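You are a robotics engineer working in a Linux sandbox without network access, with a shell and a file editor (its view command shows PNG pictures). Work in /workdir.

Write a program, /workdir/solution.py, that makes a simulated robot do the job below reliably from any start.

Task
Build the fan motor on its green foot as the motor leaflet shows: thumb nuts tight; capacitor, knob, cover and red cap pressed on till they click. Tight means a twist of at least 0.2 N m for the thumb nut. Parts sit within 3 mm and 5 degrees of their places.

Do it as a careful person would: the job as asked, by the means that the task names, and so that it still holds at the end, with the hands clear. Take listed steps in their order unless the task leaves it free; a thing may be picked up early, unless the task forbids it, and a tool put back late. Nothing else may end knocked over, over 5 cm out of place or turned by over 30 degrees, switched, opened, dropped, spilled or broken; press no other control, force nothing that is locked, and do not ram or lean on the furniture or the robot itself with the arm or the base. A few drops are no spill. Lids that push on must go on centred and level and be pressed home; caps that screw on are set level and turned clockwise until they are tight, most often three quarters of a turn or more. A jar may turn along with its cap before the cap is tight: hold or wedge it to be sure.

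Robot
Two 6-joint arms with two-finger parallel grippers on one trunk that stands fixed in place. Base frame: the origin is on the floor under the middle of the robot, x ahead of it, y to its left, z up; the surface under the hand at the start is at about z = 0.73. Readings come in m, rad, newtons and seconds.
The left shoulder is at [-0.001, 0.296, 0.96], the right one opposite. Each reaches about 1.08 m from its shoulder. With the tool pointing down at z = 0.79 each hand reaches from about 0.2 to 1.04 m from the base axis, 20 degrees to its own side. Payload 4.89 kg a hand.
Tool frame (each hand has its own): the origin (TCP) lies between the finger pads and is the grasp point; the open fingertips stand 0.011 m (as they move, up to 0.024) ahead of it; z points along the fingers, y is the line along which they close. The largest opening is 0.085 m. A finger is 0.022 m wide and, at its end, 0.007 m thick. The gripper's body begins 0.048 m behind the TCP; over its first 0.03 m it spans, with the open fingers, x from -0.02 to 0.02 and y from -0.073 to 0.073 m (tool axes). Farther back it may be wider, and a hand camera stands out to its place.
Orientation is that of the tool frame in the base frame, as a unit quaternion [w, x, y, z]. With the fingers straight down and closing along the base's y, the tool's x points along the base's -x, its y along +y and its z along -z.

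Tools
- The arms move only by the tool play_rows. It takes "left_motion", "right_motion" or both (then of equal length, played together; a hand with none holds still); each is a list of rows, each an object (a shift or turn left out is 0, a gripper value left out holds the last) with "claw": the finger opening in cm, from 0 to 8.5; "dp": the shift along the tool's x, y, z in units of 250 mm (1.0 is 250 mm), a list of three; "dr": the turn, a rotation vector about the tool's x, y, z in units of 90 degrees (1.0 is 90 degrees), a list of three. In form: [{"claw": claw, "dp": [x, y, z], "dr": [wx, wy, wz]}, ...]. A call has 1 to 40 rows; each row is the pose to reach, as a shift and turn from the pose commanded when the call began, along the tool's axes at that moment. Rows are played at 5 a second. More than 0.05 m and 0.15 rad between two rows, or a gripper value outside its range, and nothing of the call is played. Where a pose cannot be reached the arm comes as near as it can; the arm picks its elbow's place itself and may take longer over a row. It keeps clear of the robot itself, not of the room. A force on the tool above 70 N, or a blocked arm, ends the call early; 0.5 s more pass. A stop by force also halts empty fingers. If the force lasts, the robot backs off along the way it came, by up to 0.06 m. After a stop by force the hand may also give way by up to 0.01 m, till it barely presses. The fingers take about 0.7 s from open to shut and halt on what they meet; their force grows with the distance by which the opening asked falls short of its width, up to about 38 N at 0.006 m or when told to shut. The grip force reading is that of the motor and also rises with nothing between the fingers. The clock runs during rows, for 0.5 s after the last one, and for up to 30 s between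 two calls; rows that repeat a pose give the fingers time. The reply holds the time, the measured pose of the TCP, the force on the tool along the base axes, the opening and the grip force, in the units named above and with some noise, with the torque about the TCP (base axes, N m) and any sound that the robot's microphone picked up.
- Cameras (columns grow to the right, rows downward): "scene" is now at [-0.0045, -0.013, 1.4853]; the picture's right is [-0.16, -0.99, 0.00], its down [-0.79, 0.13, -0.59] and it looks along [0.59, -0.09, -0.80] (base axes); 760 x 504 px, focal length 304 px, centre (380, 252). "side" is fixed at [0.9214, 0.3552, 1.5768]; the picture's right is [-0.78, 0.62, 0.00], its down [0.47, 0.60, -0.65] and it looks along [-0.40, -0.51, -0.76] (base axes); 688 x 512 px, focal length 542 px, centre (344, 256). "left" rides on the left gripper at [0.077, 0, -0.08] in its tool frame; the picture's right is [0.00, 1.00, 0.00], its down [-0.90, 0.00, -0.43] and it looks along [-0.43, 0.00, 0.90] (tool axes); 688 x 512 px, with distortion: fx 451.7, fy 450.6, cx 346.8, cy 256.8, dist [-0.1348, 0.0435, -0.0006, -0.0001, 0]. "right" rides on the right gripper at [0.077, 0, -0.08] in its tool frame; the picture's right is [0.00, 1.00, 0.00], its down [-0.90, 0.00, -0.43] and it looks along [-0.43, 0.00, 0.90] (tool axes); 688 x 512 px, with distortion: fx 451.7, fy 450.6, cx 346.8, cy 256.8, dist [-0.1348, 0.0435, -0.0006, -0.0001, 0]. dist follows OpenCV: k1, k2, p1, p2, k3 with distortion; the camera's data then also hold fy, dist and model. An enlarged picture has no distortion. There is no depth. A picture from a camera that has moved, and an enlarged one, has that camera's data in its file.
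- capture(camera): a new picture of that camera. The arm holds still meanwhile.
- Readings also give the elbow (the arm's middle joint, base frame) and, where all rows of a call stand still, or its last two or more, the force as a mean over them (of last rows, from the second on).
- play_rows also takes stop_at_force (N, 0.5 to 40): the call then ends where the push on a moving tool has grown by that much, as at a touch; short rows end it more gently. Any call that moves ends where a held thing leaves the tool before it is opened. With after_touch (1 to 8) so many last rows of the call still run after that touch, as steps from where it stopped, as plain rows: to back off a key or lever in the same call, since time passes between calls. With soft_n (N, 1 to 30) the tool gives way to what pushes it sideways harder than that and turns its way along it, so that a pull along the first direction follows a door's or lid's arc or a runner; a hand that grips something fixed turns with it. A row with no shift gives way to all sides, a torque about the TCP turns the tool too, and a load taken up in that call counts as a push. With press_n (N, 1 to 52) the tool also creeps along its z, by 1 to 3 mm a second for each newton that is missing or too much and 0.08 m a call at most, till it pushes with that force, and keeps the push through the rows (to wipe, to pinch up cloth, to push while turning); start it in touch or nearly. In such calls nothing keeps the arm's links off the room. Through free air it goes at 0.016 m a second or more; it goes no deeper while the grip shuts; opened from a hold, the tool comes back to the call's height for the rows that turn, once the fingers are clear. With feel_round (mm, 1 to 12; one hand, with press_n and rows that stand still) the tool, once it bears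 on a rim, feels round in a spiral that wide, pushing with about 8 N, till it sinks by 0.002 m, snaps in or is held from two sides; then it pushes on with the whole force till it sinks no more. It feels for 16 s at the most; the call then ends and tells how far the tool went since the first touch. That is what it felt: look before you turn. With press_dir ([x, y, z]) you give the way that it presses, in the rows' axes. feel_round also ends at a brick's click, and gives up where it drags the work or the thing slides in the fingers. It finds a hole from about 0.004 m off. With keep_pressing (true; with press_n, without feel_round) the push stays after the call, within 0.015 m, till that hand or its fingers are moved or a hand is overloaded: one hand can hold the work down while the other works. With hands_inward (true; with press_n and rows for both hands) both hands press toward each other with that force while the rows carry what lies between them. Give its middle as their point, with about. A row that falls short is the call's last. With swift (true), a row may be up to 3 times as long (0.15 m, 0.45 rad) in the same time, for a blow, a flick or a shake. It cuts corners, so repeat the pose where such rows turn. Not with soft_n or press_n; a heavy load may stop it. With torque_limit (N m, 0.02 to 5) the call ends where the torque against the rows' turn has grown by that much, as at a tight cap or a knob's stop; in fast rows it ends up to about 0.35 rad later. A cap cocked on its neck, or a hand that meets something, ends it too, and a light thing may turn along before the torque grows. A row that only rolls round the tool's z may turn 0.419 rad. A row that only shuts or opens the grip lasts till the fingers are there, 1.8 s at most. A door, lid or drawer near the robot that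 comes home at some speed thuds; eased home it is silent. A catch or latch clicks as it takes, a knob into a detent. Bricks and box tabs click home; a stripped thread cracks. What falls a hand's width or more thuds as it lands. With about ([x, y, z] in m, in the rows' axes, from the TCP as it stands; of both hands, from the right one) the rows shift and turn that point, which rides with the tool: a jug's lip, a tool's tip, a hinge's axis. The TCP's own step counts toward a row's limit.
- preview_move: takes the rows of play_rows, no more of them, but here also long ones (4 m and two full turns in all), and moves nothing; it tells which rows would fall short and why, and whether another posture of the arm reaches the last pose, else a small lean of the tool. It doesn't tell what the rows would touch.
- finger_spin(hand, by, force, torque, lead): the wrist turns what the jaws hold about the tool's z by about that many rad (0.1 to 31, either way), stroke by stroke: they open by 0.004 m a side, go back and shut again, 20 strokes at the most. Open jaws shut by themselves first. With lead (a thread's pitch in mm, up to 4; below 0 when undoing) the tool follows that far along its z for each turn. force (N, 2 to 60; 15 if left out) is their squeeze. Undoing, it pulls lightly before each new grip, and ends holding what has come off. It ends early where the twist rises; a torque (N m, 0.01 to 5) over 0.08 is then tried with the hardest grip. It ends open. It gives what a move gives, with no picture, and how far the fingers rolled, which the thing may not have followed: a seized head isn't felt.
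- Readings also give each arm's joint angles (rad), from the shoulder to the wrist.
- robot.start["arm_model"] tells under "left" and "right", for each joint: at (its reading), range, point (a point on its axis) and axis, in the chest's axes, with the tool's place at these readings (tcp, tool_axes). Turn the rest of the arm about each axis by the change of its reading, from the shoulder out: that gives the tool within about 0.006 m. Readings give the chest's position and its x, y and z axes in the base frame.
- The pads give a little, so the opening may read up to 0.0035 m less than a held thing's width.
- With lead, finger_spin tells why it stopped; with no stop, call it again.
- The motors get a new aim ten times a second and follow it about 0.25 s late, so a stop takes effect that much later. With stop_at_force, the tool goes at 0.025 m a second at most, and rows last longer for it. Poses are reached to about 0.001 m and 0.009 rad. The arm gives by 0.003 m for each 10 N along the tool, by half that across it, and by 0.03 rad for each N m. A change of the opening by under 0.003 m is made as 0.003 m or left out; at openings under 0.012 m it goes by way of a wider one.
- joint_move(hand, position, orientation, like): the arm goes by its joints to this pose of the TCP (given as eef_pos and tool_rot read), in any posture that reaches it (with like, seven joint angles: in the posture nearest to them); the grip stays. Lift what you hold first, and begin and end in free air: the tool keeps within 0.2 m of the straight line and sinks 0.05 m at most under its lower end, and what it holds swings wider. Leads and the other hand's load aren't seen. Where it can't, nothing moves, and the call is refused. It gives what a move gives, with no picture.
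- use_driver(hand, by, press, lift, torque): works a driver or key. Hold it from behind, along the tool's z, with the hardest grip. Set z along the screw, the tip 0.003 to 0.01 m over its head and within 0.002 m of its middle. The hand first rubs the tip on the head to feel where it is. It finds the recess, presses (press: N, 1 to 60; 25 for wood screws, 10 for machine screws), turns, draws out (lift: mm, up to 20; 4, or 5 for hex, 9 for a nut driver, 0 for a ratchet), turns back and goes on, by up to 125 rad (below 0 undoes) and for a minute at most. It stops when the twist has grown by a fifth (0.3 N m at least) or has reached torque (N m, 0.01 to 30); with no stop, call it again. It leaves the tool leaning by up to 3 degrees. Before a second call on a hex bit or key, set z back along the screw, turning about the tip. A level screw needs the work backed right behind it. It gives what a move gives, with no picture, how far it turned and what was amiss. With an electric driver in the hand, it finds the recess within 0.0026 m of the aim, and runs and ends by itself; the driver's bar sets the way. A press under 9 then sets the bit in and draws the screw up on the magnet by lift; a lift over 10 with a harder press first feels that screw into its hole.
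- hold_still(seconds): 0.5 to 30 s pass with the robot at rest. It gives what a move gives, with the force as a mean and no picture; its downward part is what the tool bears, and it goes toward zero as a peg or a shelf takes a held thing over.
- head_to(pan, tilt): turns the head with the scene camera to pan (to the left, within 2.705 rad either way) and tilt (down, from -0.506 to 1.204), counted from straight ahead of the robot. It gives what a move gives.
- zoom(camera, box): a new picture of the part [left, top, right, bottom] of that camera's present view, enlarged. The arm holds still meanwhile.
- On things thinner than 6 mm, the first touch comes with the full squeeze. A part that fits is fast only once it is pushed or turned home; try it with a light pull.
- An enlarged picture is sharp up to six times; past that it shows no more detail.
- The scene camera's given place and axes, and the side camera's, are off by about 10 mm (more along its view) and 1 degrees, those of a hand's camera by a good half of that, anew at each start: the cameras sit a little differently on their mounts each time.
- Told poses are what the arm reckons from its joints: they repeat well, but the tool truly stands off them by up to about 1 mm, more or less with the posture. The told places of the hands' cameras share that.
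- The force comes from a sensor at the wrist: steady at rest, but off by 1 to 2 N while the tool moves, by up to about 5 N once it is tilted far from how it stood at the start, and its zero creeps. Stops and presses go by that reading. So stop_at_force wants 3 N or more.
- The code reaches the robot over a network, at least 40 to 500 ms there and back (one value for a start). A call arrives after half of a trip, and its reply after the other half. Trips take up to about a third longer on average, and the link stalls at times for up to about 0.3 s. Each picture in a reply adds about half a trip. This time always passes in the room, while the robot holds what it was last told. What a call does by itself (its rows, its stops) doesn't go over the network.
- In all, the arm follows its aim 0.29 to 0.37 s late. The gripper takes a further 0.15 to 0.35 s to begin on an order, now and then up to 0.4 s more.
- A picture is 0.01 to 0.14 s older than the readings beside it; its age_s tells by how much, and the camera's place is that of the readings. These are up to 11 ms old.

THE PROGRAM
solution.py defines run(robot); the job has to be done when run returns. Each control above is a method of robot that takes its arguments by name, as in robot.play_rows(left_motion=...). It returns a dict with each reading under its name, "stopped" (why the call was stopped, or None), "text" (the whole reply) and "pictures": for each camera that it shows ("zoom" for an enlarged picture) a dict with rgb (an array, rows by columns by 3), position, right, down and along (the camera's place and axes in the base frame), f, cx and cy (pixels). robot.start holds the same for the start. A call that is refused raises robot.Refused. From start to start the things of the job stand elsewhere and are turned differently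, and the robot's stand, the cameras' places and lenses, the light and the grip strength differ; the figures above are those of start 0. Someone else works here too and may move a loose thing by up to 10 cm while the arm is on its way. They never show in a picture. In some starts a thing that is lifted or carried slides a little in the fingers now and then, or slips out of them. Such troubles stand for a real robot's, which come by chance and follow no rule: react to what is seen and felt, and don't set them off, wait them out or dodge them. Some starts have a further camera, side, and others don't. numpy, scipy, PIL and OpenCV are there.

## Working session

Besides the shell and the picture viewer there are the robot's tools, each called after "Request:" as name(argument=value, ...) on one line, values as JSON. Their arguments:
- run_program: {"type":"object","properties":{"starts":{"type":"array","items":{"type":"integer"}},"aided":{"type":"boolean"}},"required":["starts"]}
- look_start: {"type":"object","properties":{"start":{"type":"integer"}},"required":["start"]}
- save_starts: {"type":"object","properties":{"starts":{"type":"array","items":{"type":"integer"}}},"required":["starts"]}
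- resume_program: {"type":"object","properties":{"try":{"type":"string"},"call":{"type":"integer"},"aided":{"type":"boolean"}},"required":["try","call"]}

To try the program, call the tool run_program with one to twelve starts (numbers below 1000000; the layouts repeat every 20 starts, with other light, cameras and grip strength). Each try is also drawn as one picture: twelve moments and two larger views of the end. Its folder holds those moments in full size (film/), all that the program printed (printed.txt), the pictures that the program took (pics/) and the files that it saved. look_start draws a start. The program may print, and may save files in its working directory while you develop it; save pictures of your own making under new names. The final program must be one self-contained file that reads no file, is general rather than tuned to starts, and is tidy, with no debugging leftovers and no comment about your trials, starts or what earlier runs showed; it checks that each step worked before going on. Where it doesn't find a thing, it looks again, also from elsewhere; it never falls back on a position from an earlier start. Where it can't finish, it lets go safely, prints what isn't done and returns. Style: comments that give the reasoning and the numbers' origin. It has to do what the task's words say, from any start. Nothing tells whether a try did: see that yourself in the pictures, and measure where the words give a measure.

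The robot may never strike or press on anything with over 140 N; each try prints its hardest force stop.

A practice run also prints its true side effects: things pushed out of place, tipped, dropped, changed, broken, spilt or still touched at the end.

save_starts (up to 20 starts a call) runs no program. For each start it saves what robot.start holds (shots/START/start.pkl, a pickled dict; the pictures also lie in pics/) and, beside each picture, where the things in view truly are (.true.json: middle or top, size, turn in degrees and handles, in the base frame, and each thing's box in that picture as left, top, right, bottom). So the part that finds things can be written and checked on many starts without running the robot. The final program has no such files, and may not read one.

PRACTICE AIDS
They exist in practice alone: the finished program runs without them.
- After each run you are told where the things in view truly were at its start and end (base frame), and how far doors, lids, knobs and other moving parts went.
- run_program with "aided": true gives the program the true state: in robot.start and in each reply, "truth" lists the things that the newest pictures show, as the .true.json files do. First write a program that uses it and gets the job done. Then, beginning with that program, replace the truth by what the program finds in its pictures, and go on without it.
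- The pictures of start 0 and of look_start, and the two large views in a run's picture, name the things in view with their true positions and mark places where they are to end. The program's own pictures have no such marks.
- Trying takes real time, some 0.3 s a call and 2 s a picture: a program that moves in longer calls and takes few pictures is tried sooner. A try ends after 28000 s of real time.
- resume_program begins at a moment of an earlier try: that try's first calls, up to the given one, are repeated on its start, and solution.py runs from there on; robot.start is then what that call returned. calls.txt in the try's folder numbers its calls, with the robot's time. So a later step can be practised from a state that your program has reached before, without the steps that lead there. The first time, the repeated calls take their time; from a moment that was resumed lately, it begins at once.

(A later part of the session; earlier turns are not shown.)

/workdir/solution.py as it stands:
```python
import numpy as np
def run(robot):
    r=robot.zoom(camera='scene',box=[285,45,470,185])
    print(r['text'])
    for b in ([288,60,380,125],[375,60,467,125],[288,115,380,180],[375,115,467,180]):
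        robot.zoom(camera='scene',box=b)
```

View /workdir/runs/003_start1/pics/001_zoom.png

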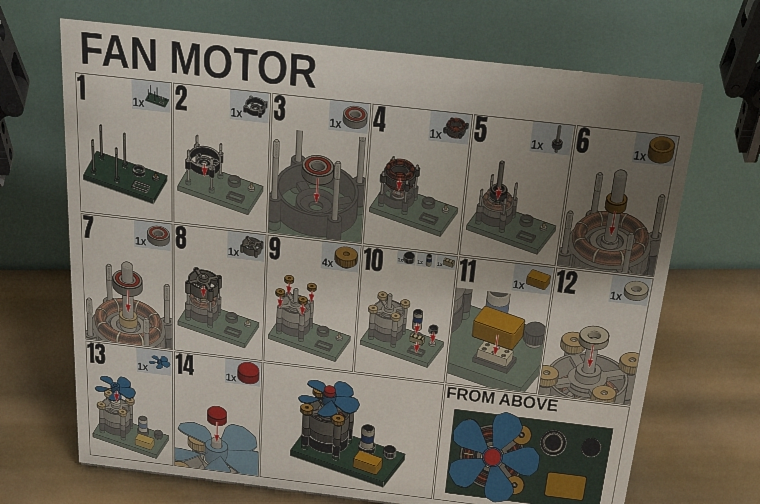

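View /workdir/runs/003_start1/film.png

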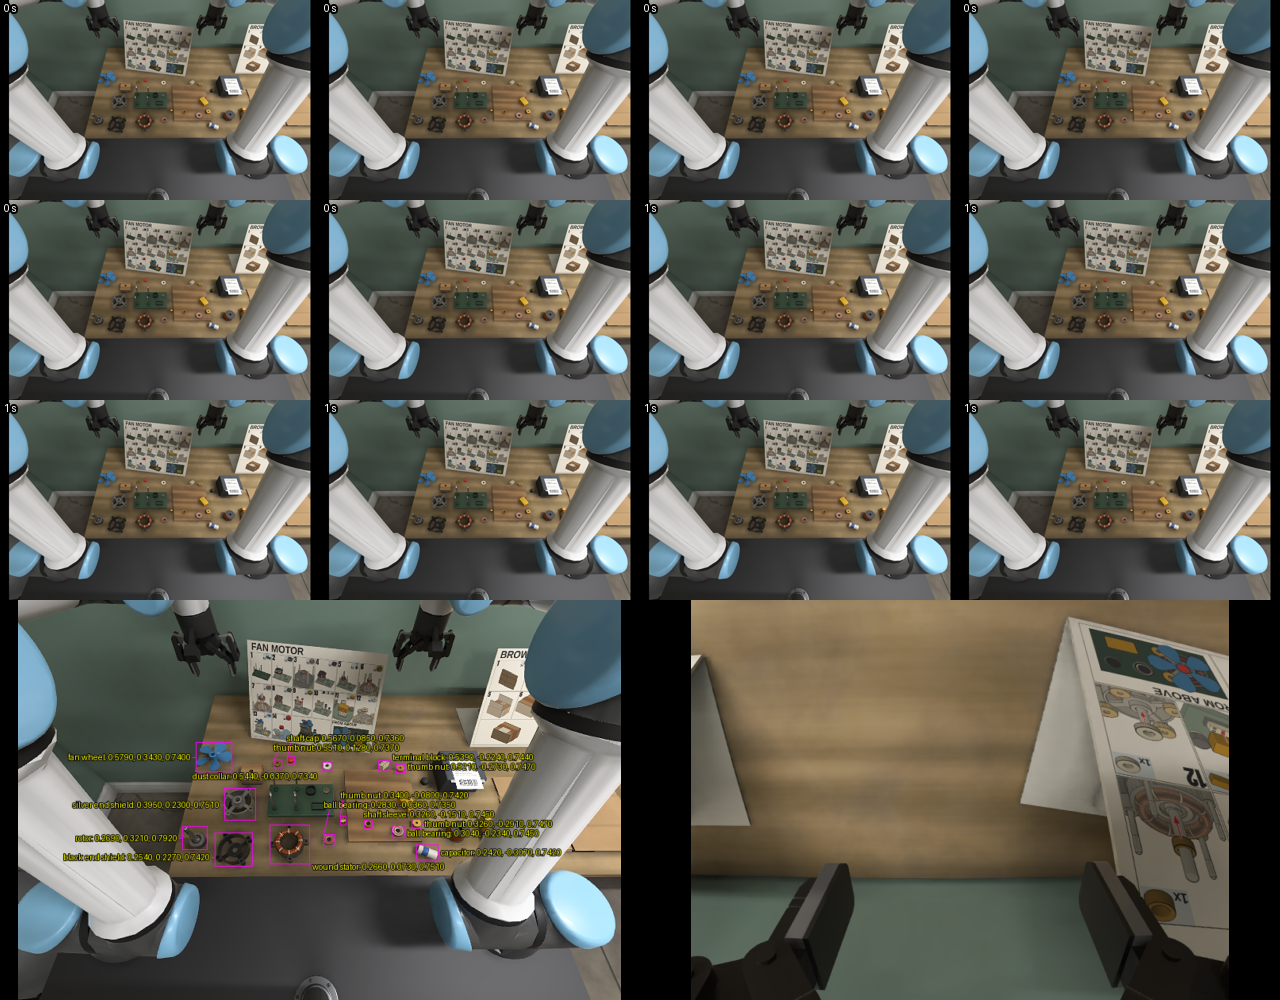

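View /workdir/runs/003_start1/pics/002_zoom.png

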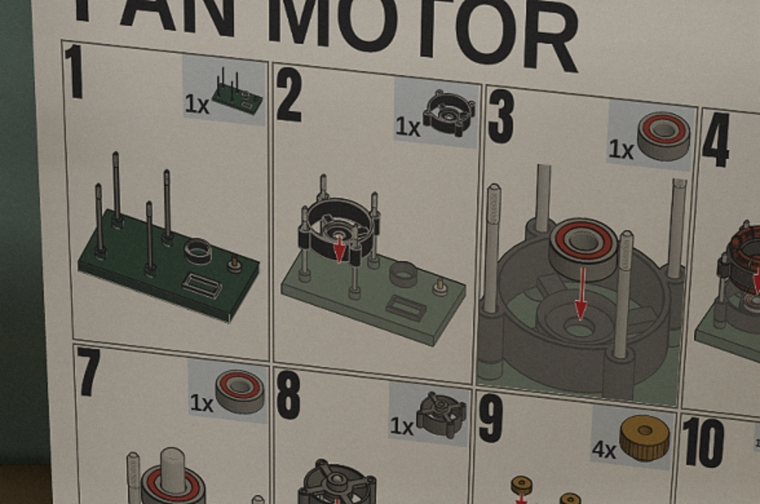

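View /workdir/runs/003_start1/pics/003_zoom.png

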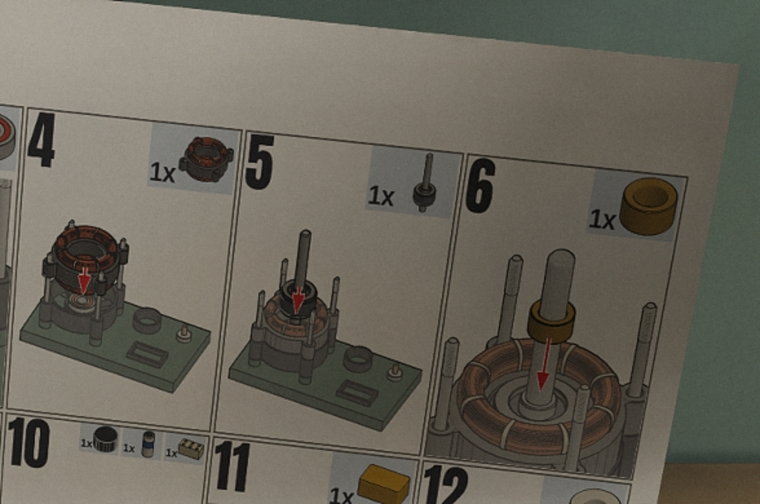

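```bash
cd /workdir; python3 - <<'E'
from PIL import Image
import pickle
for k in range(4):
    W=Image.new('RGB',(760*2,504*3))
    for i in range(5):
        s=k*5+i
        d=pickle.load(open(f'shots/{s}/start.pkl','rb'))
        im=Image.fromarray(d['pictures']['scene']['rgb'])
        print(s,im.size,d['pictures']['scene']['f'],d['pictures']['left']['f'],d['pictures']['left']['rgb'].shape,d['left_eef_pos'],d['right_eef_pos'],list(d['pictures']))
        W.paste(im,(760*(i%2),504*(i//2)))
    W.save(f'pics/sheet{k}.png')
E
python3 -c "
import cv2,scipy,numpy;print(cv2.__version__,scipy.__version__,numpy.__version__)"; which gcc g++ cc; python3 -c "import torch" ; python3 -c "import sklearn"; python3 -c "import matplotlib"; python3 -c "import mujoco"
```

```text
0 (760, 504) 304.4 451.7 (512, 688, 3) [0.56, 0.025, 1.0439] [0.5408, -0.508, 1.0491] ['scene', 'right', 'left', 'side']
1 (760, 504) 347.9 451.7 (512, 688, 3) [0.6344, 0.2591, 1.0208] [0.6964, -0.2813, 0.9921] ['scene', 'right', 'left', 'side']
2 (760, 504) 375.4 451.7 (512, 688, 3) [0.53, 0.182, 0.9832] [0.5021, -0.2494, 1.0568] ['scene', 'right', 'left', 'side']
3 (760, 504) 306.0 451.7 (512, 688, 3) [0.6584, 0.2228, 1.0697] [0.6381, -0.3579, 0.9966] ['scene', 'right', 'left', 'side']
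4 (760, 504) 337.3 451.7 (512, 688, 3) [0.5608, -0.0097, 1.0606] [0.5862, -0.4505, 1.016] ['scene', 'right', 'left', 'side']
5 (760, 504) 333.5 451.7 (512, 688, 3) [0.6208, 0.1642, 1.0395] [0.6426, -0.4048, 0.9958] ['scene', 'right', 'left', 'side']
6 (760, 504) 327.7 451.7 (512, 688, 3) [0.599, 0.2334, 1.0386] [0.6224, -0.1635, 0.9724] ['scene', 'right', 'left', 'side']
7 (760, 504) 388.4 451.7 (512, 688, 3) [0.6231, 0.1321, 0.9841] [0.6063, -0.5287, 1.0719] ['scene', 'right', 'left', 'side']
8 (760, 504) 370.8 451.7 (512, 688, 3) [0.5198, 0.4066, 1.051] [0.5546, -0.0796, 1.0596] ['scene', 'right', 'left', 'side']
9 (760, 504) 354.3 451.7 (512, 688, 3) [0.5929, 0.2086, 1.029] [0.6366, -0.3996, 1.0604] ['scene', 'right', 'left', 'side']
10 (760, 504) 315.7 451.7 (512, 688, 3) [0.5982, 0.1937, 1.0229] [0.7116, -0.2716, 1.015] ['scene', 'right', 'left', 'side']
11 (760, 504) 379.8 451.7 (512, 688, 3) [0.6275, 0.2185, 1.0448] [0.6411, -0.4732, 0.9716] ['scene', 'right', 'left', 'side']
12 (760, 504) 330.8 451.7 (512, 688, 3) [0.5515, 0.0972, 1.0622] [0.5825, -0.441, 1.067] ['scene', 'right', 'left', 'side']
13 (760, 504) 299.0 451.7 (512, 688, 3) [0.6083, 0.2789, 1.0645] [0.6461, -0.2483, 1.011] ['scene', 'right', 'left', 'side']
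14 (760, 504) 367.2 451.7 (512, 688, 3) [0.6721, 0.2876, 1.041] [0.6596, -0.3053, 1.0226] ['scene', 'right', 'left', 'side']
15 (760, 504) 356.9 451.7 (512, 688, 3) [0.5557, 0.0694, 1.0508] [0.6861, -0.3705, 1.0532] ['scene', 'right', 'left', 'side']
16 (760, 504) 333.1 451.7 (512, 688, 3) [0.64, 0.0923, 0.9756] [0.6601, -0.3498, 0.9964] ['scene', 'right', 'left', 'side']
17 (760, 504) 347.4 451.7 (512, 688, 3) [0.5272, 0.1908, 1.0097] [0.7373, -0.3283, 0.9773] ['scene', 'right', 'left', 'side']
18 (760, 504) 332.1 451.7 (512, 688, 3) [0.5388, 0.288, 0.971] [0.5922, -0.1797, 1.0293] ['scene', 'right', 'left', 'side']
19 (760, 504) 387.9 451.7 (512, 688, 3) [0.5594, 0.0346, 1.0233] [0.514, -0.5122, 1.0765] ['scene', 'right', 'left', 'side']
4.12.0 1.16.1 2.3.5which: no gcc in (/usr/local/sbin:/usr/local/bin:/usr/sbin:/usr/bin:/sbin:/bin)
which: no g++ in (/usr/local/sbin:/usr/local/bin:/usr/sbin:/usr/bin:/sbin:/bin)
which: no cc in (/usr/local/sbin:/usr/local/bin:/usr/sbin:/usr/bin:/sbin:/bin)
Traceback (most recent call last):
  File "<string>", line 1, in <module>
    import torch
ModuleNotFoundError: No module named 'torch'
Traceback (most recent call last):
  File "<string>", line 1, in <module>
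    import sklearn
ModuleNotFoundError: No module named 'sklearn'
Traceback (most recent call last):
  File "<string>", line 1, in <module>
    import matplotlib
ModuleNotFoundError: No module named 'matplotlib'
```

View /workdir/pics/sheet0.png

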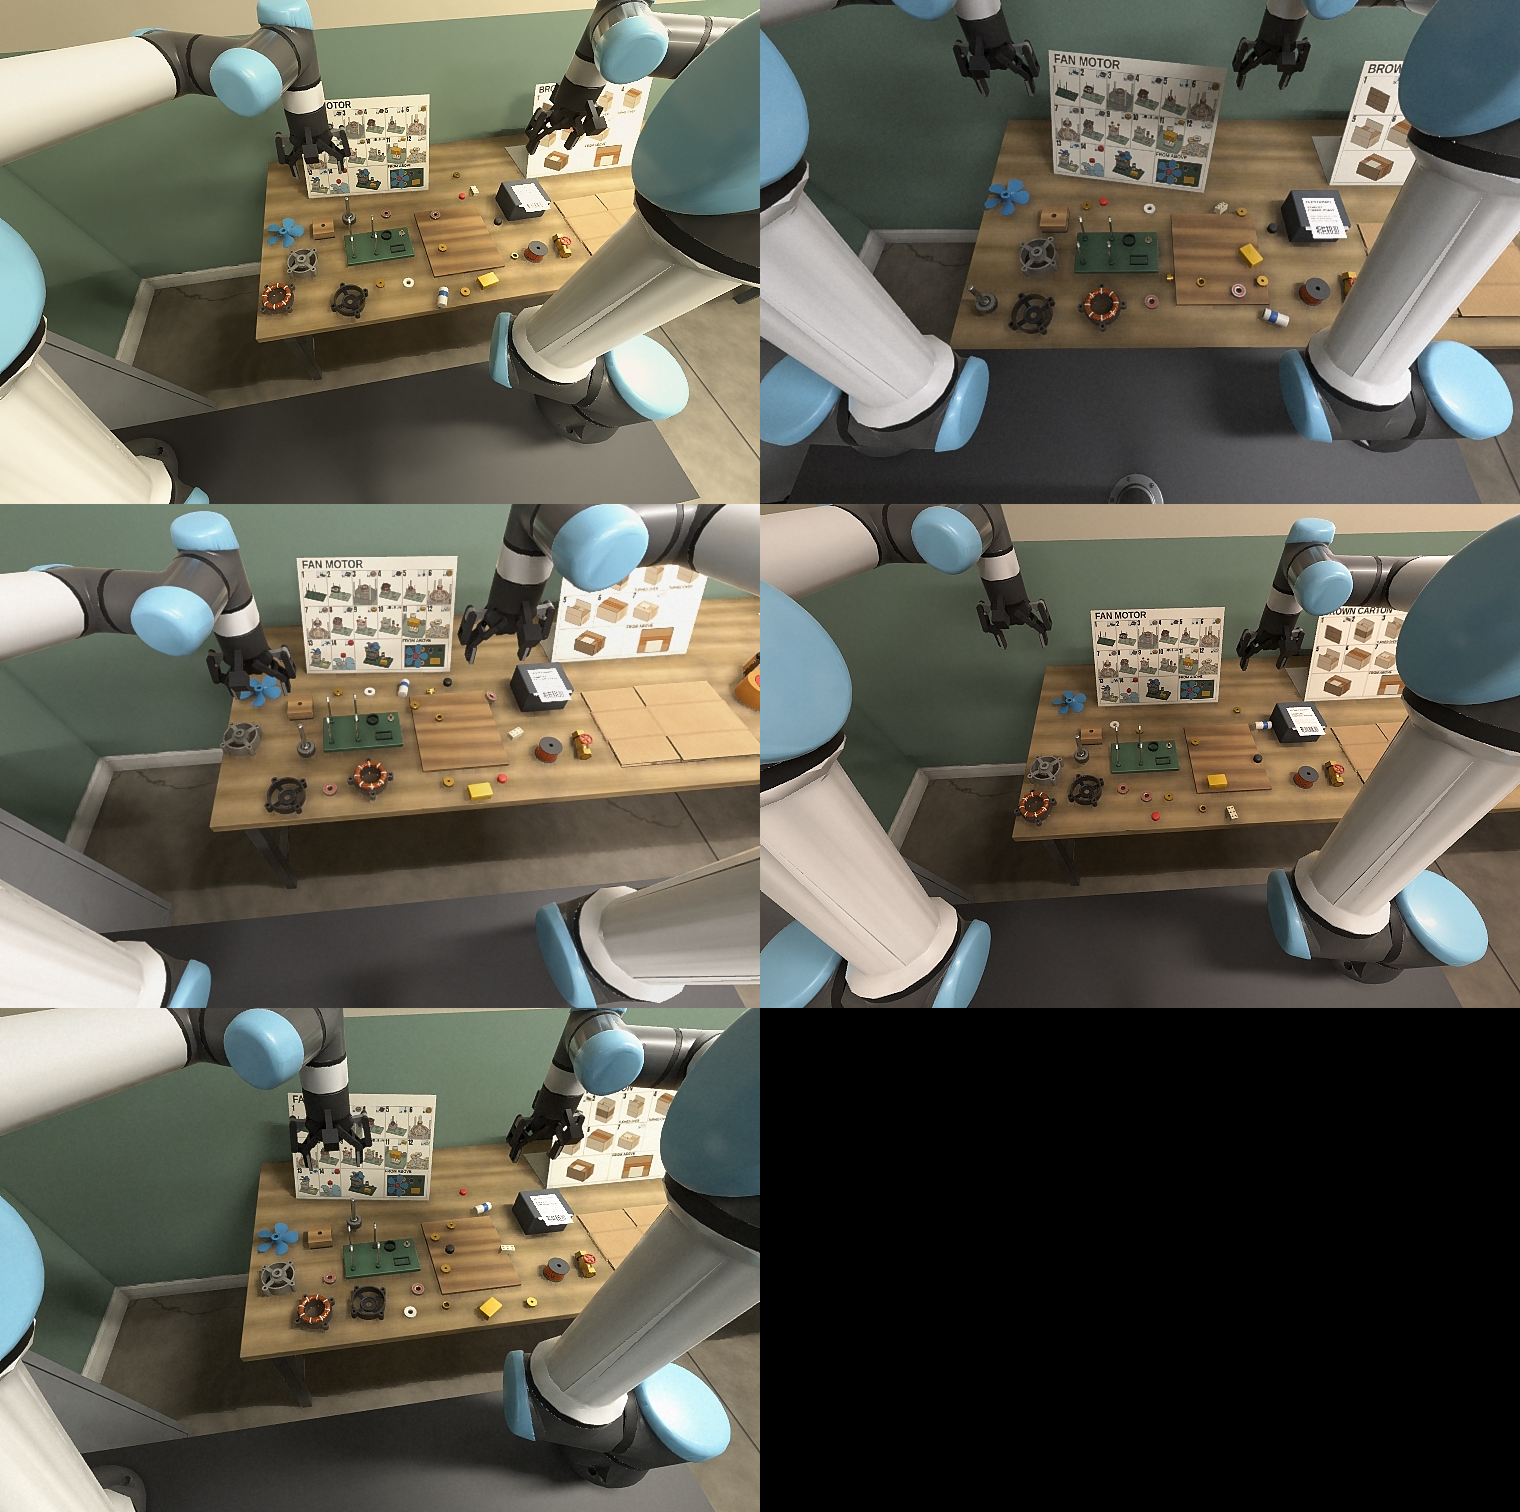

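View /workdir/pics/sheet1.png

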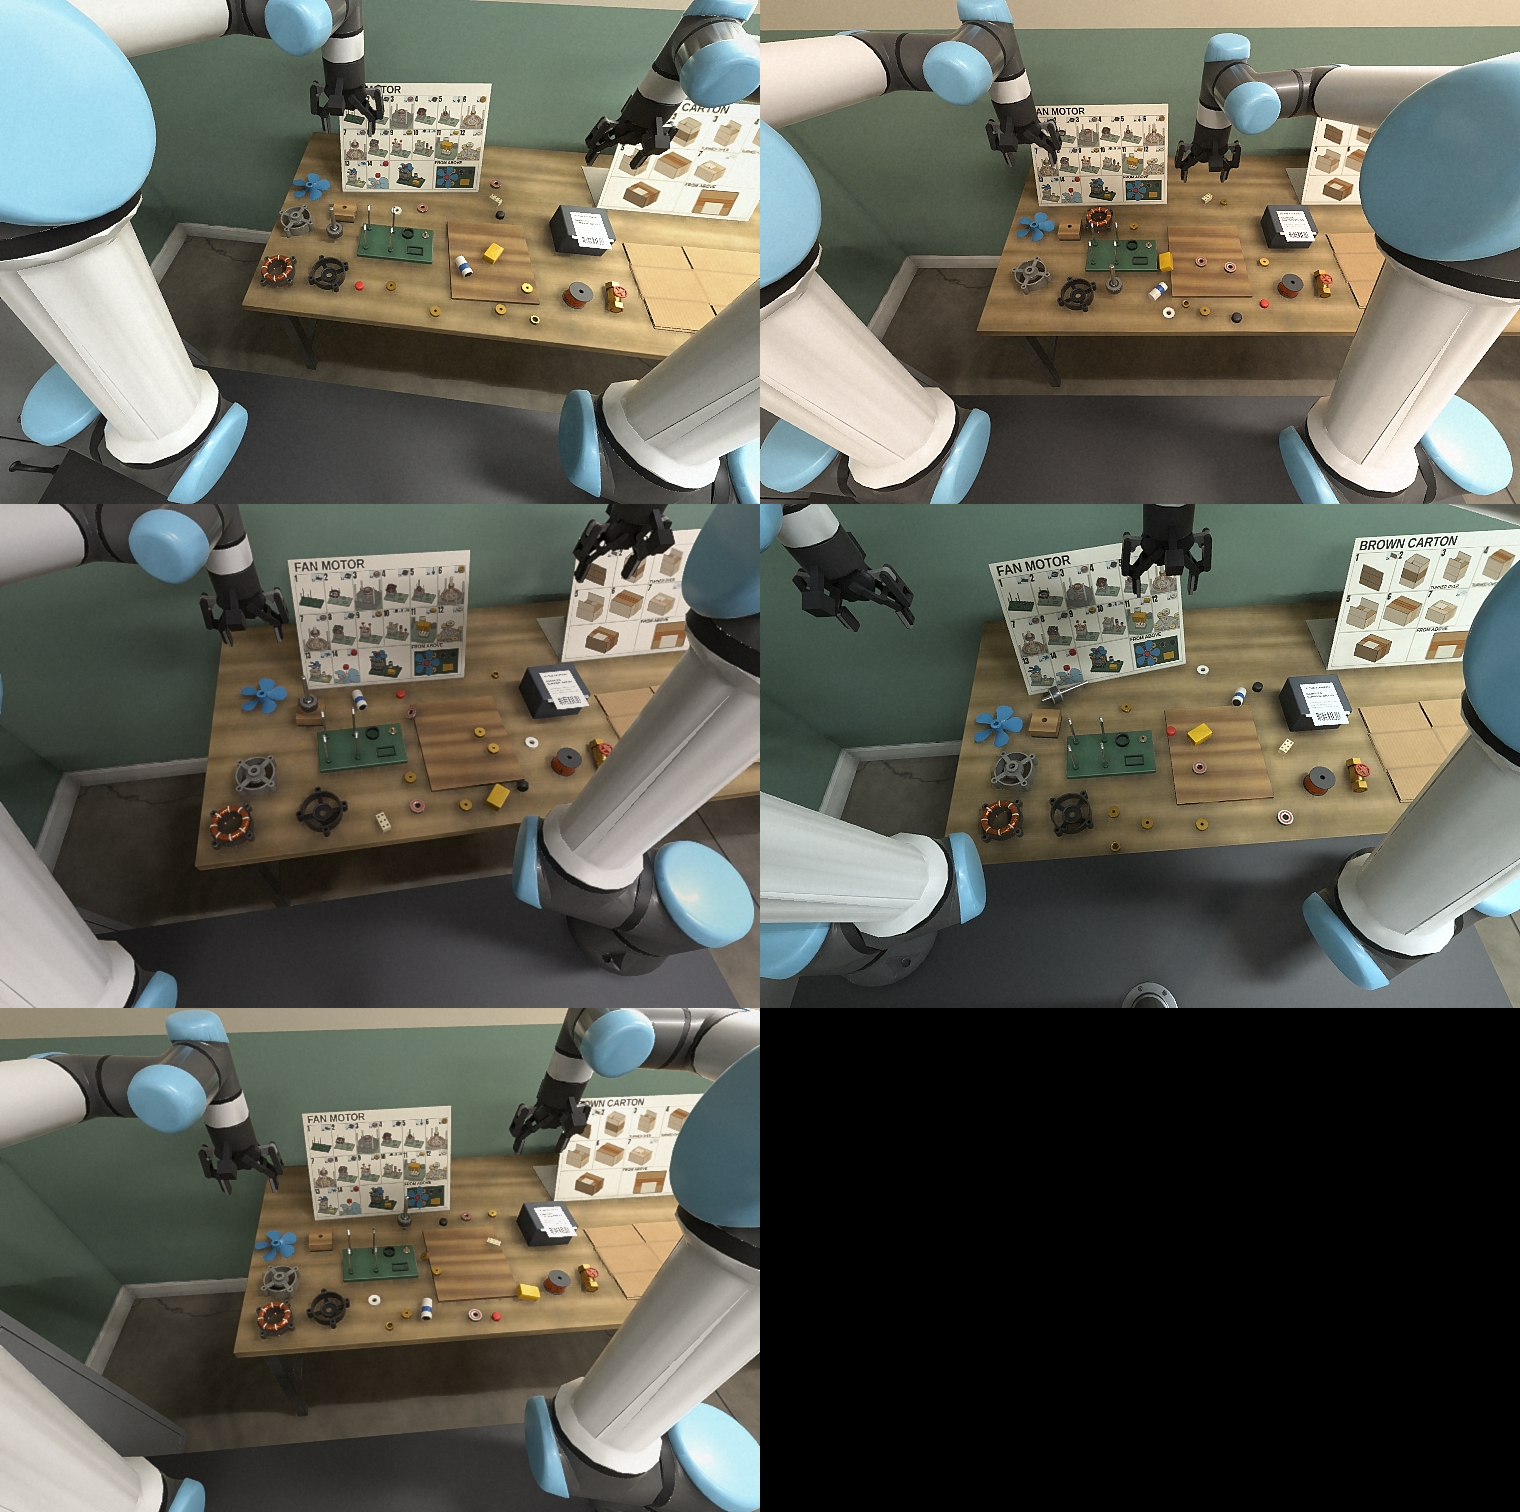

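View /workdir/pics/sheet2.png

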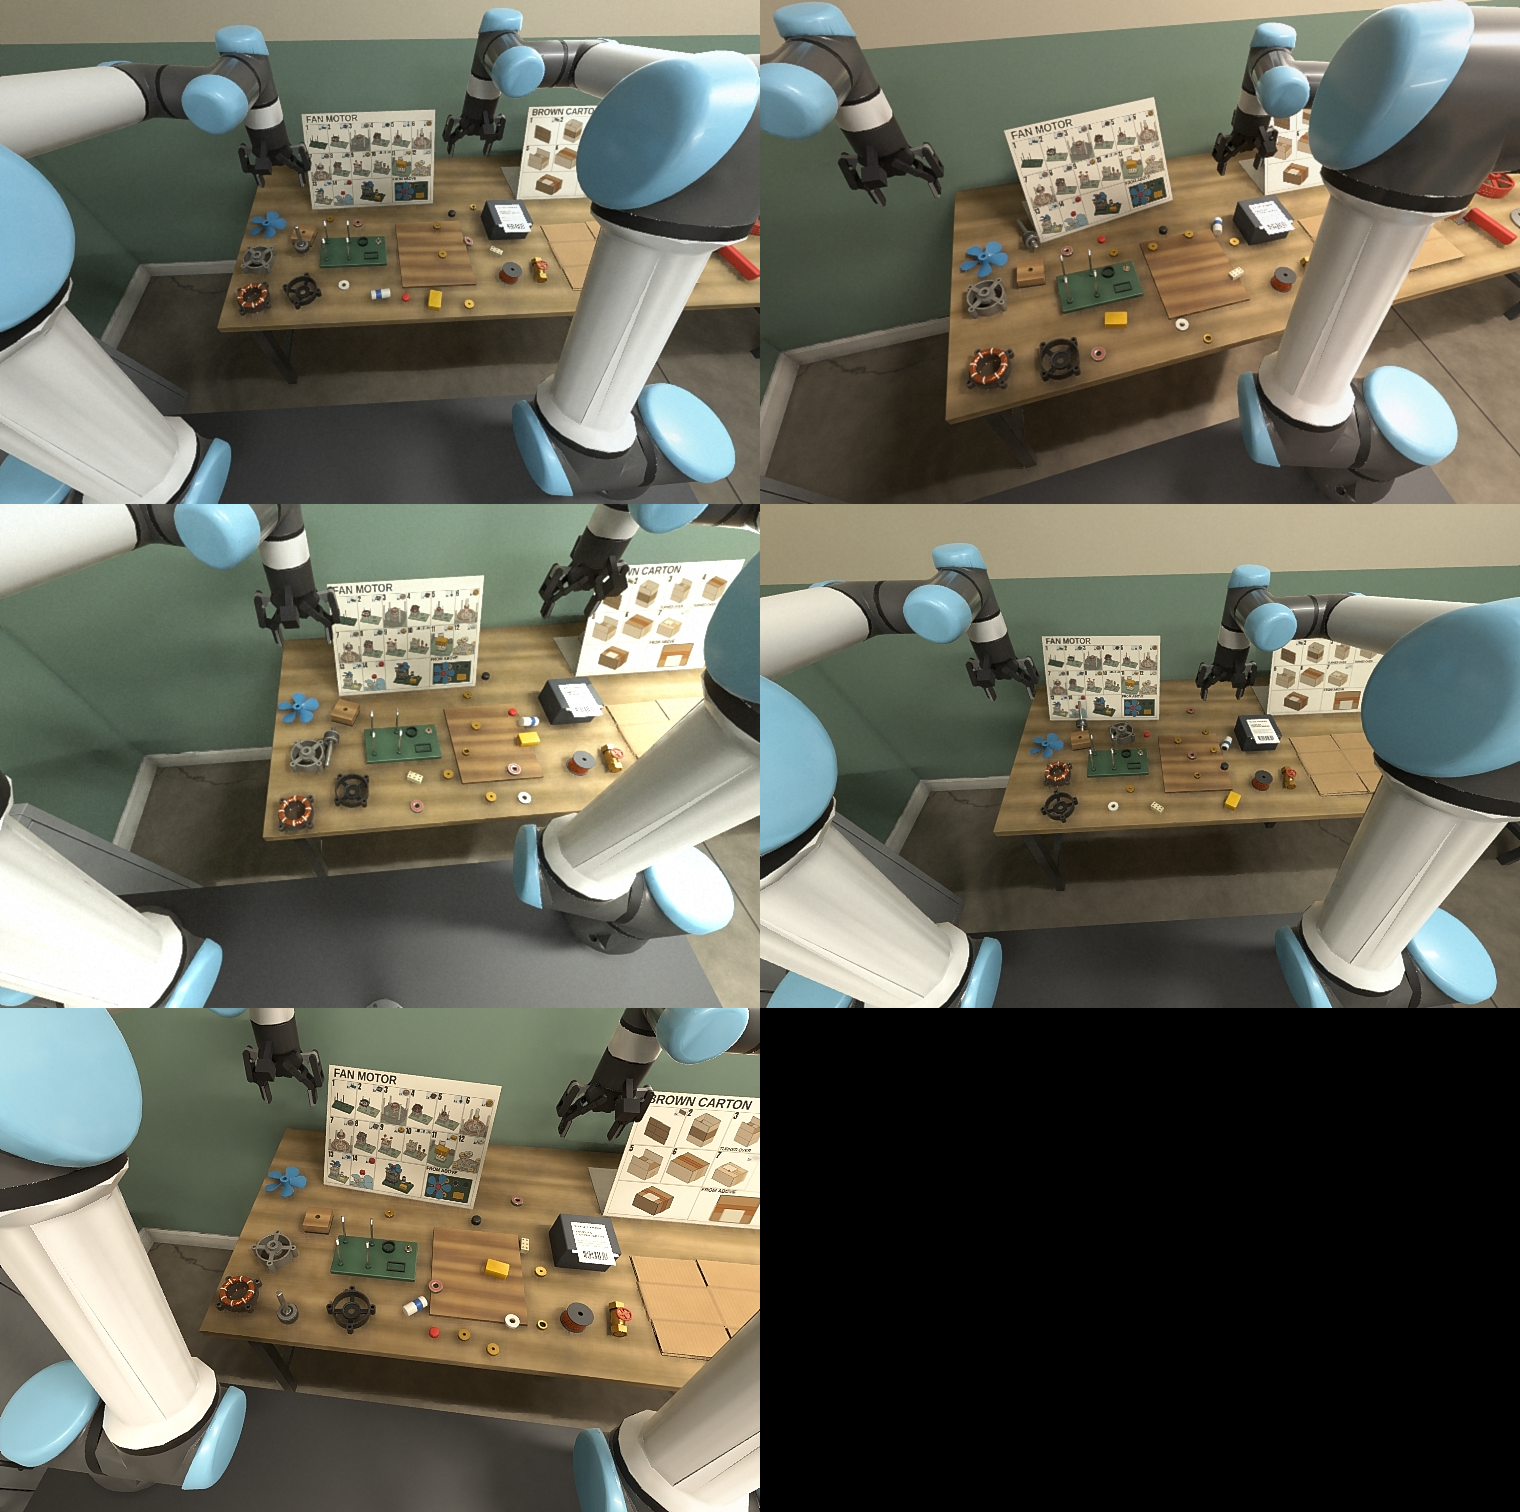

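View /workdir/pics/sheet3.png

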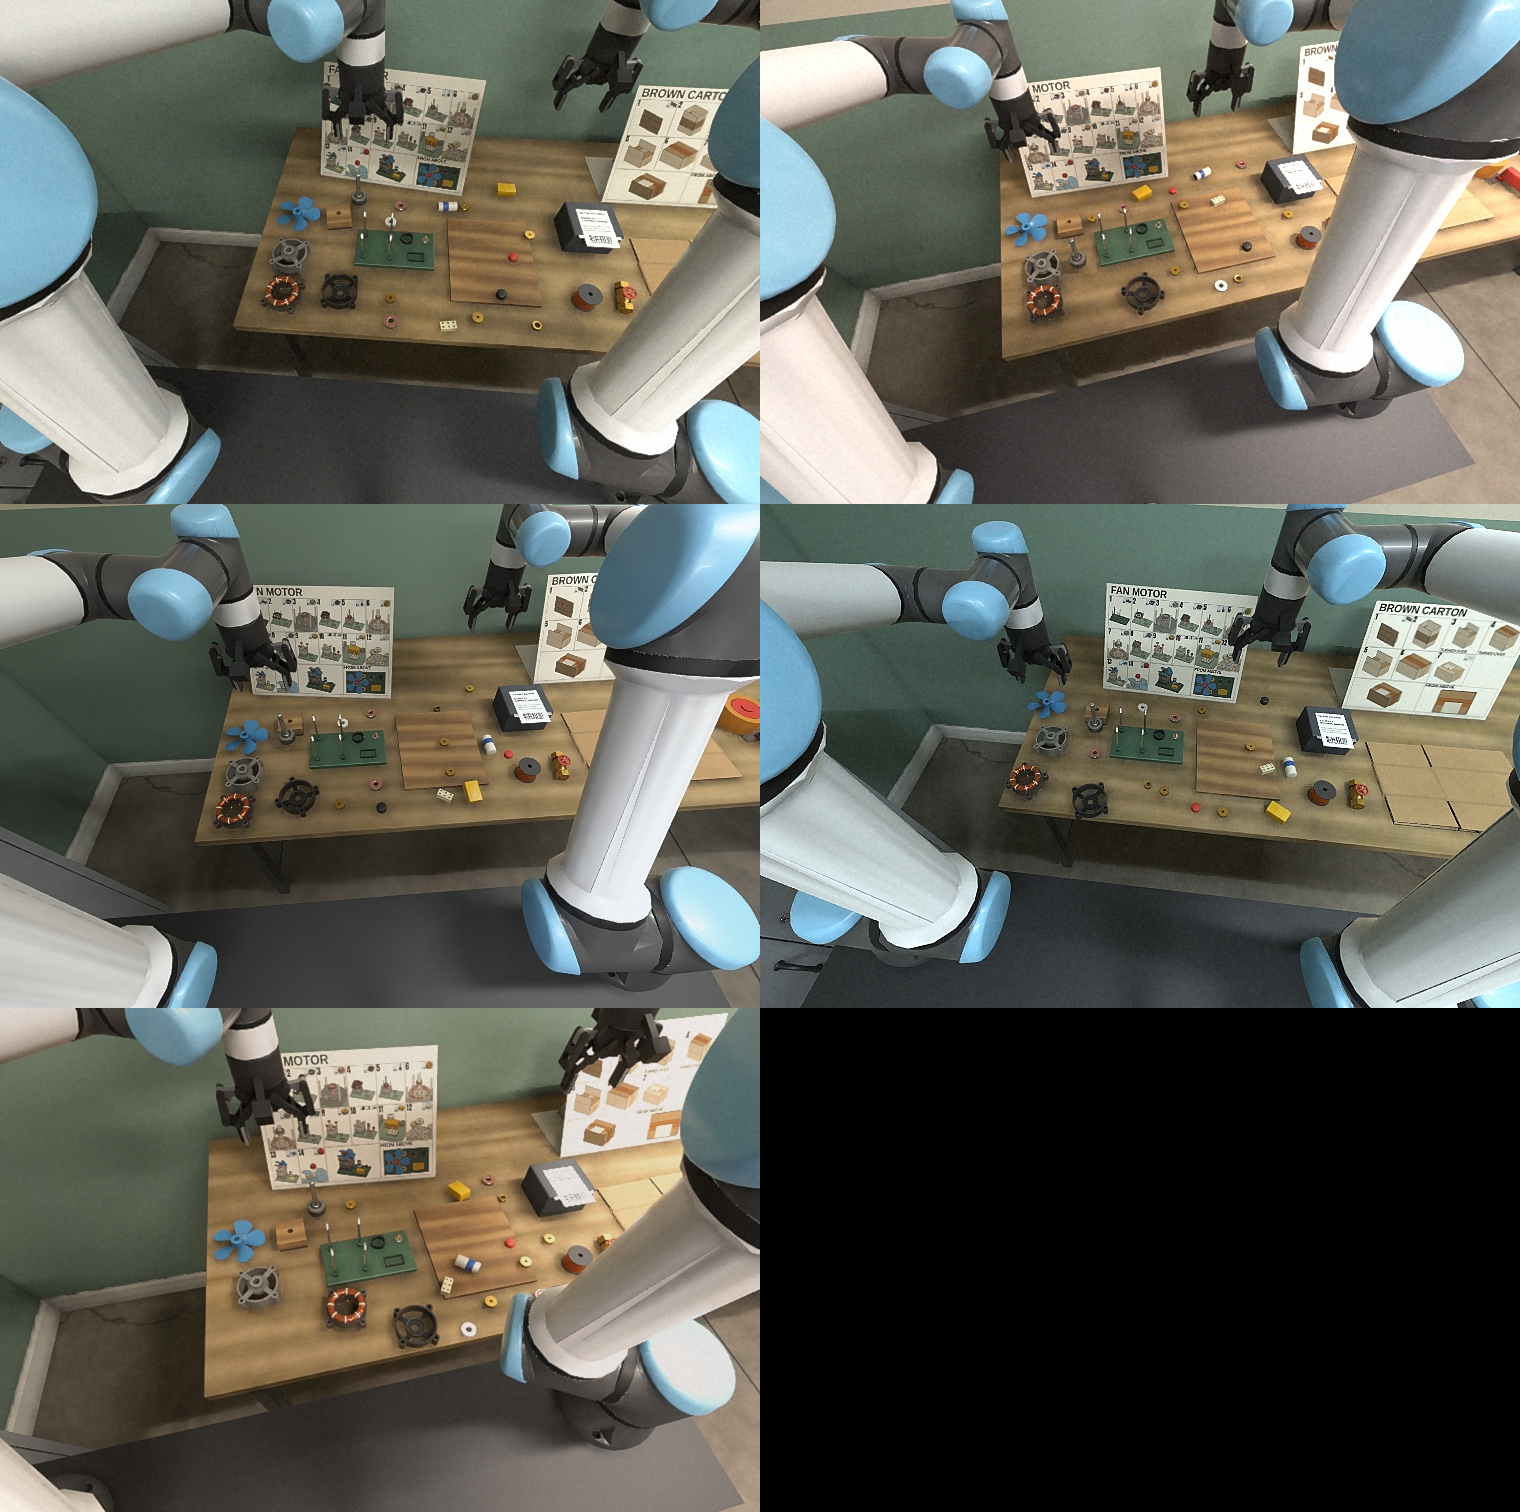

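```bash
mkdir -p /workdir/dev; cd /workdir; cat > dev/base0.py <<'E'
import numpy as np, time, os, pickle
from scipy.spatial.transform import Rotation as Rot
def quat_R(q): return Rot.from_quat([q[1],q[2],q[3],q[0]]).as_matrix()
def Rz(a): return Rot.from_rotvec([0,0,a]).as_matrix()
DOWN=np.diag([-1.,1,-1])
def down(yaw=0.,pitch=0.,roll=0.): return Rz(yaw)@DOWN@Rot.from_rotvec([0,pitch,0]).as_matrix()@Rot.from_rotvec([roll,0,0]).as_matrix()
class Arm:
    def __init__(s,robot,h):
        s.robot=robot;s.h=h;s.read(robot.start);s.cp=s.p.copy();s.cR=s.R.copy()
    def read(s,r):
        s.r=r;s.p=np.array(r[s.h+'_eef_pos']);s.R=quat_R(r[s.h+'_tool_rot']);s.f=np.array(r[s.h+'_wrist_force']);s.w=r[s.h+'_grip_width']
    def go(s,p=None,R=None,claw=None,step=0.045,ang=0.14,hold=0,**kw):
        p=s.cp if p is None else np.array(p,float);R=s.cR if R is None else R
        dp=s.cR.T@(p-s.cp);dr=Rot.from_matrix(s.cR.T@R).as_rotvec()
        n=max(1,int(np.ceil(max(np.linalg.norm(dp)/step,np.linalg.norm(dr)/ang))))
        rows=[]
        for i in list(range(1,n+1))+[n]*hold:
            row={'dp':(dp*i/n/0.25).tolist(),'dr':(dr*i/n/(np.pi/2)).tolist()}
            if claw is not None: row['claw']=claw*100
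            rows.append(row)
        t=time.time()
        r=s.robot.play_rows(**{s.h+'_motion':rows},**kw);s.read(r)
        s.cp=p.copy();s.cR=R.copy()
        print(s.h,n,'rows real %.1f'%(time.time()-t),'t',r['time_s'],'err',np.round((s.p-p)*1000,1),np.round(Rot.from_matrix(s.R@R.T).as_rotvec(),4),'f',s.f,'w',s.w,r['stopped'],list(r.get('pictures',{})))
        if r['stopped']: s.cp=s.p.copy();s.cR=s.R.copy()
        return r
CAM_P=np.array([0.077,0,-0.08]);CAM_A=np.array([-0.43,0,0.903])
def look(arm,pt,d,yaw=0,pitch=0,roll=0):
    R=down(yaw,pitch,roll)
    return arm.go(np.array(pt)-R@(CAM_P+d*CAM_A),R,hold=1)
E
cat dev/base0.py > solution.py; cat >> solution.py <<'E'
def run(robot):
    print(os.getcwd(), os.listdir('.'), os.path.exists('/workdir/dev/base0.py'), os.cpu_count(), [m for m in dir(robot) if m[0]!='_'])
    L=Arm(robot,'left');Rr=Arm(robot,'right')
    r=Rr.go([0.5,-0.45,1.1],down())
    print(r['text']); print(r.keys())
    foot=np.array([0.40,0.03,0.76])
    L.go([0.45,0.2,1.05],down())
    for yaw,pitch,d in((0,0.44,0.25),(0,0,0.25),(-1.2,0,0.25),(0,-0.4,0.28)):
        r=look(L,foot,d,yaw,pitch)
        t=time.time()
        r=robot.capture(camera='left')
        print('cap',time.time()-t);t=time.time()
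        r=robot.zoom(camera='left',box=[144,106,544,406])
        print('zoom',time.time()-t)
    print(r['text'],{k:v for k,v in r['pictures']['zoom'].items() if k!='rgb'},r['pictures']['zoom']['rgb'].shape)
    print(r.keys())
    print(r.get('truth'))
E
```

```text
(no output)
```

Request:
run_program(starts=[1], aided=true)

```text
start 1: the program ran to its end; ended at 15 s after 14 calls; force stops 0; side effects: none; picture: runs/004_start1/film.png
truly, at the start (base frame, m): black end shield middle [0.254, 0.227, 0.742], turned -99.0 degrees; ball bearing middle [0.304, -0.234, 0.745], turned 108.0 degrees; wound stator middle [0.266, 0.073, 0.751], turned 49.0 degrees; rotor middle [0.269, 0.321, 0.792], turned 141.0 degrees; shaft sleeve middle [0.326, -0.151, 0.745], turned 101.0 degrees; ball bearing middle [0.283, -0.036, 0.735], turned 140.0 degrees; silver end shield middle [0.395, 0.23, 0.751], turned 102.0 degrees; dust collar middle [0.544, -0.037, 0.734], turned 50.0 degrees; fan wheel middle [0.579, 0.343, 0.74], turned -167.0 degrees; terminal block middle [0.539, -0.224, 0.744], turned -44.0 degrees; thumb nut middle [0.34, -0.08, 0.742], turned -1.0 degrees; thumb nut middle [0.521, -0.273, 0.747], turned -67.0 degrees; thumb nut middle [0.326, -0.291, 0.747], turned -122.0 degrees; thumb nut middle [0.551, 0.128, 0.737], turned -88.0 degrees; shaft cap middle [0.567, 0.085, 0.736], turned -66.0 degrees; capacitor middle [0.242, -0.307, 0.742], turned 157.0 degrees
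truly, at the end (base frame, m): black end shield middle [0.254, 0.227, 0.742], turned -99.0 degrees; ball bearing middle [0.304, -0.234, 0.745], turned 108.0 degrees; wound stator middle [0.266, 0.073, 0.751], turned 49.0 degrees; rotor middle [0.269, 0.321, 0.792], turned 141.0 degrees; shaft sleeve middle [0.326, -0.151, 0.745], turned 101.0 degrees; ball bearing middle [0.283, -0.036, 0.735], turned 140.0 degrees; silver end shield middle [0.395, 0.23, 0.751], turned 102.0 degrees; dust collar middle [0.544, -0.037, 0.734], turned 50.0 degrees; fan wheel middle [0.579, 0.343, 0.74], turned -167.0 degrees; terminal block middle [0.539, -0.224, 0.744], turned -44.0 degrees; thumb nut middle [0.34, -0.08, 0.742], turned -1.0 degrees; thumb nut middle [0.521, -0.273, 0.747], turned -67.0 degrees; thumb nut middle [0.326, -0.291, 0.747], turned -122.0 degrees; thumb nut middle [0.551, 0.128, 0.737], turned -88.0 degrees; shaft cap middle [0.567, 0.085, 0.736], turned -66.0 degrees; capacitor middle [0.242, -0.307, 0.742], turned 157.0 degrees
84]), 'along': array([ 0.7484,  0.0015, -0.6633]), 'f': 734.5, 'cx': 348.8, 'cy': 255.8, 'age_s': 0.1} (510, 688, 3)
dict_keys(['stopped', 'text', '1.63 times; it has an f, cx and cy of its own', 'truth', 'pictures'])
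[{'name': 'black end shield', 'centre': [0.254, 0.227, 0.742], 'size': [0.084, 0.084, 0.024], 'yaw': -99.0, 'tilt': 0, 'foot_top_z': [0.73, 0.754]}, {'name': 'ball bearing', 'centre': [0.304, -0.234, 0.745], 'size': [0.032, 0.032, 0.01], 'yaw': 108.0, 'tilt': 0, 'foot_top_z': [0.74, 0.75]}, {'name': 'wound stator', 'centre': [0.266, 0.073, 0.751], 'size': [0.081, 0.081, 0.042], 'yaw': 49.0, 'tilt': 0, 'foot_top_z': [0.73, 0.772]}, {'name': 'rotor', 'centre': [0.269, 0.321, 0.792], 'size': [0.044, 0.042, 0.125], 'yaw': 141.0, 'tilt': 0, 'foot_top_z': [0.73, 0.855]}, {'name': 'shaft sleeve', 'centre': [0.326, -0.151, 0.745], 'size': [0.02, 0.02, 0.01], 'yaw': 101.0, 'tilt': 0, 'foot_top_z': [0.74, 0.75]}, {'name': 'ball bearing', 'centre': [0.283, -0.036, 0.735], 'size': [0.032, 0.032, 0.01], 'yaw': 140.0, 'tilt': 0, 'foot_top_z': [0.73, 0.74]}, {'name': 'silver end shield', 'centre': [0.395, 0.23, 0.751], 'size': [0.084, 0.084, 0.042], 'yaw': 102.0, 'tilt': 0, 'foot_top_z': [0.73, 0.772]}, {'name': 'dust collar', 'centre': [0.544, -0.037, 0.734], 'size': [0.03, 0.03, 0.008], 'yaw': 50.0, 'tilt': 0, 'foot_top_z': [0.73, 0.738]}, {'name': 'fan wheel', 'centre': [0.579, 0.343, 0.74], 'size': [0.113, 0.119, 0.02], 'yaw': -167.0, 'tilt': 0, 'foot_top_z': [0.73, 0.75]}, {'name': 'terminal block', 'centre': [0.539, -0.224, 0.744], 'size': [0.036, 0.018, 0.016], 'yaw': -44.0, 'tilt': 20, 'foot_top_z': [0.73, 0.758]}, {'name': 'thumb nut', 'centre': [0.34, -0.08, 0.742], 'size': [0.025, 0.025, 0.014], 'yaw': -1.0, 'tilt': 90, 'foot_top_z': [0.724, 0.76]}, {'name': 'thumb nut', 'centre': [0.521, -0.273, 0.747], 'size': [0.025, 0.025, 0.014], 'yaw': -67.0, 'tilt': 0, 'foot_top_z': [0.74, 0.754]}, {'name': 'thumb nut', 'centre': [0.326, -0.291, 0.747], 'size': [0.025, 0.025, 0.014],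 'yaw': -122.0, 'tilt': 0, 'foot_top_z': [0.74, 0.754]}, {'name': 'thumb nut', 'centre': [0.551, 0.128, 0.737], 'size': [0.025, 0.025, 0.014], 'yaw': -88.0, 'tilt': 0, 'foot_top_z': [0.73, 0.744]}, {'name': 'shaft cap', 'centre': [0.567, 0.085, 0.736], 'size': [0.022, 0.022, 0.013], 'yaw': -66.0, 'tilt': 0, 'foot_top_z': [0.73, 0.743]}, {'name': 'capacitor', 'centre': [0.242, -0.307, 0.742], 'size': [0.025, 0.024, 0.052], 'yaw': 157.0, 'tilt': 90, 'foot_top_z': [0.73, 0.754]}]
```

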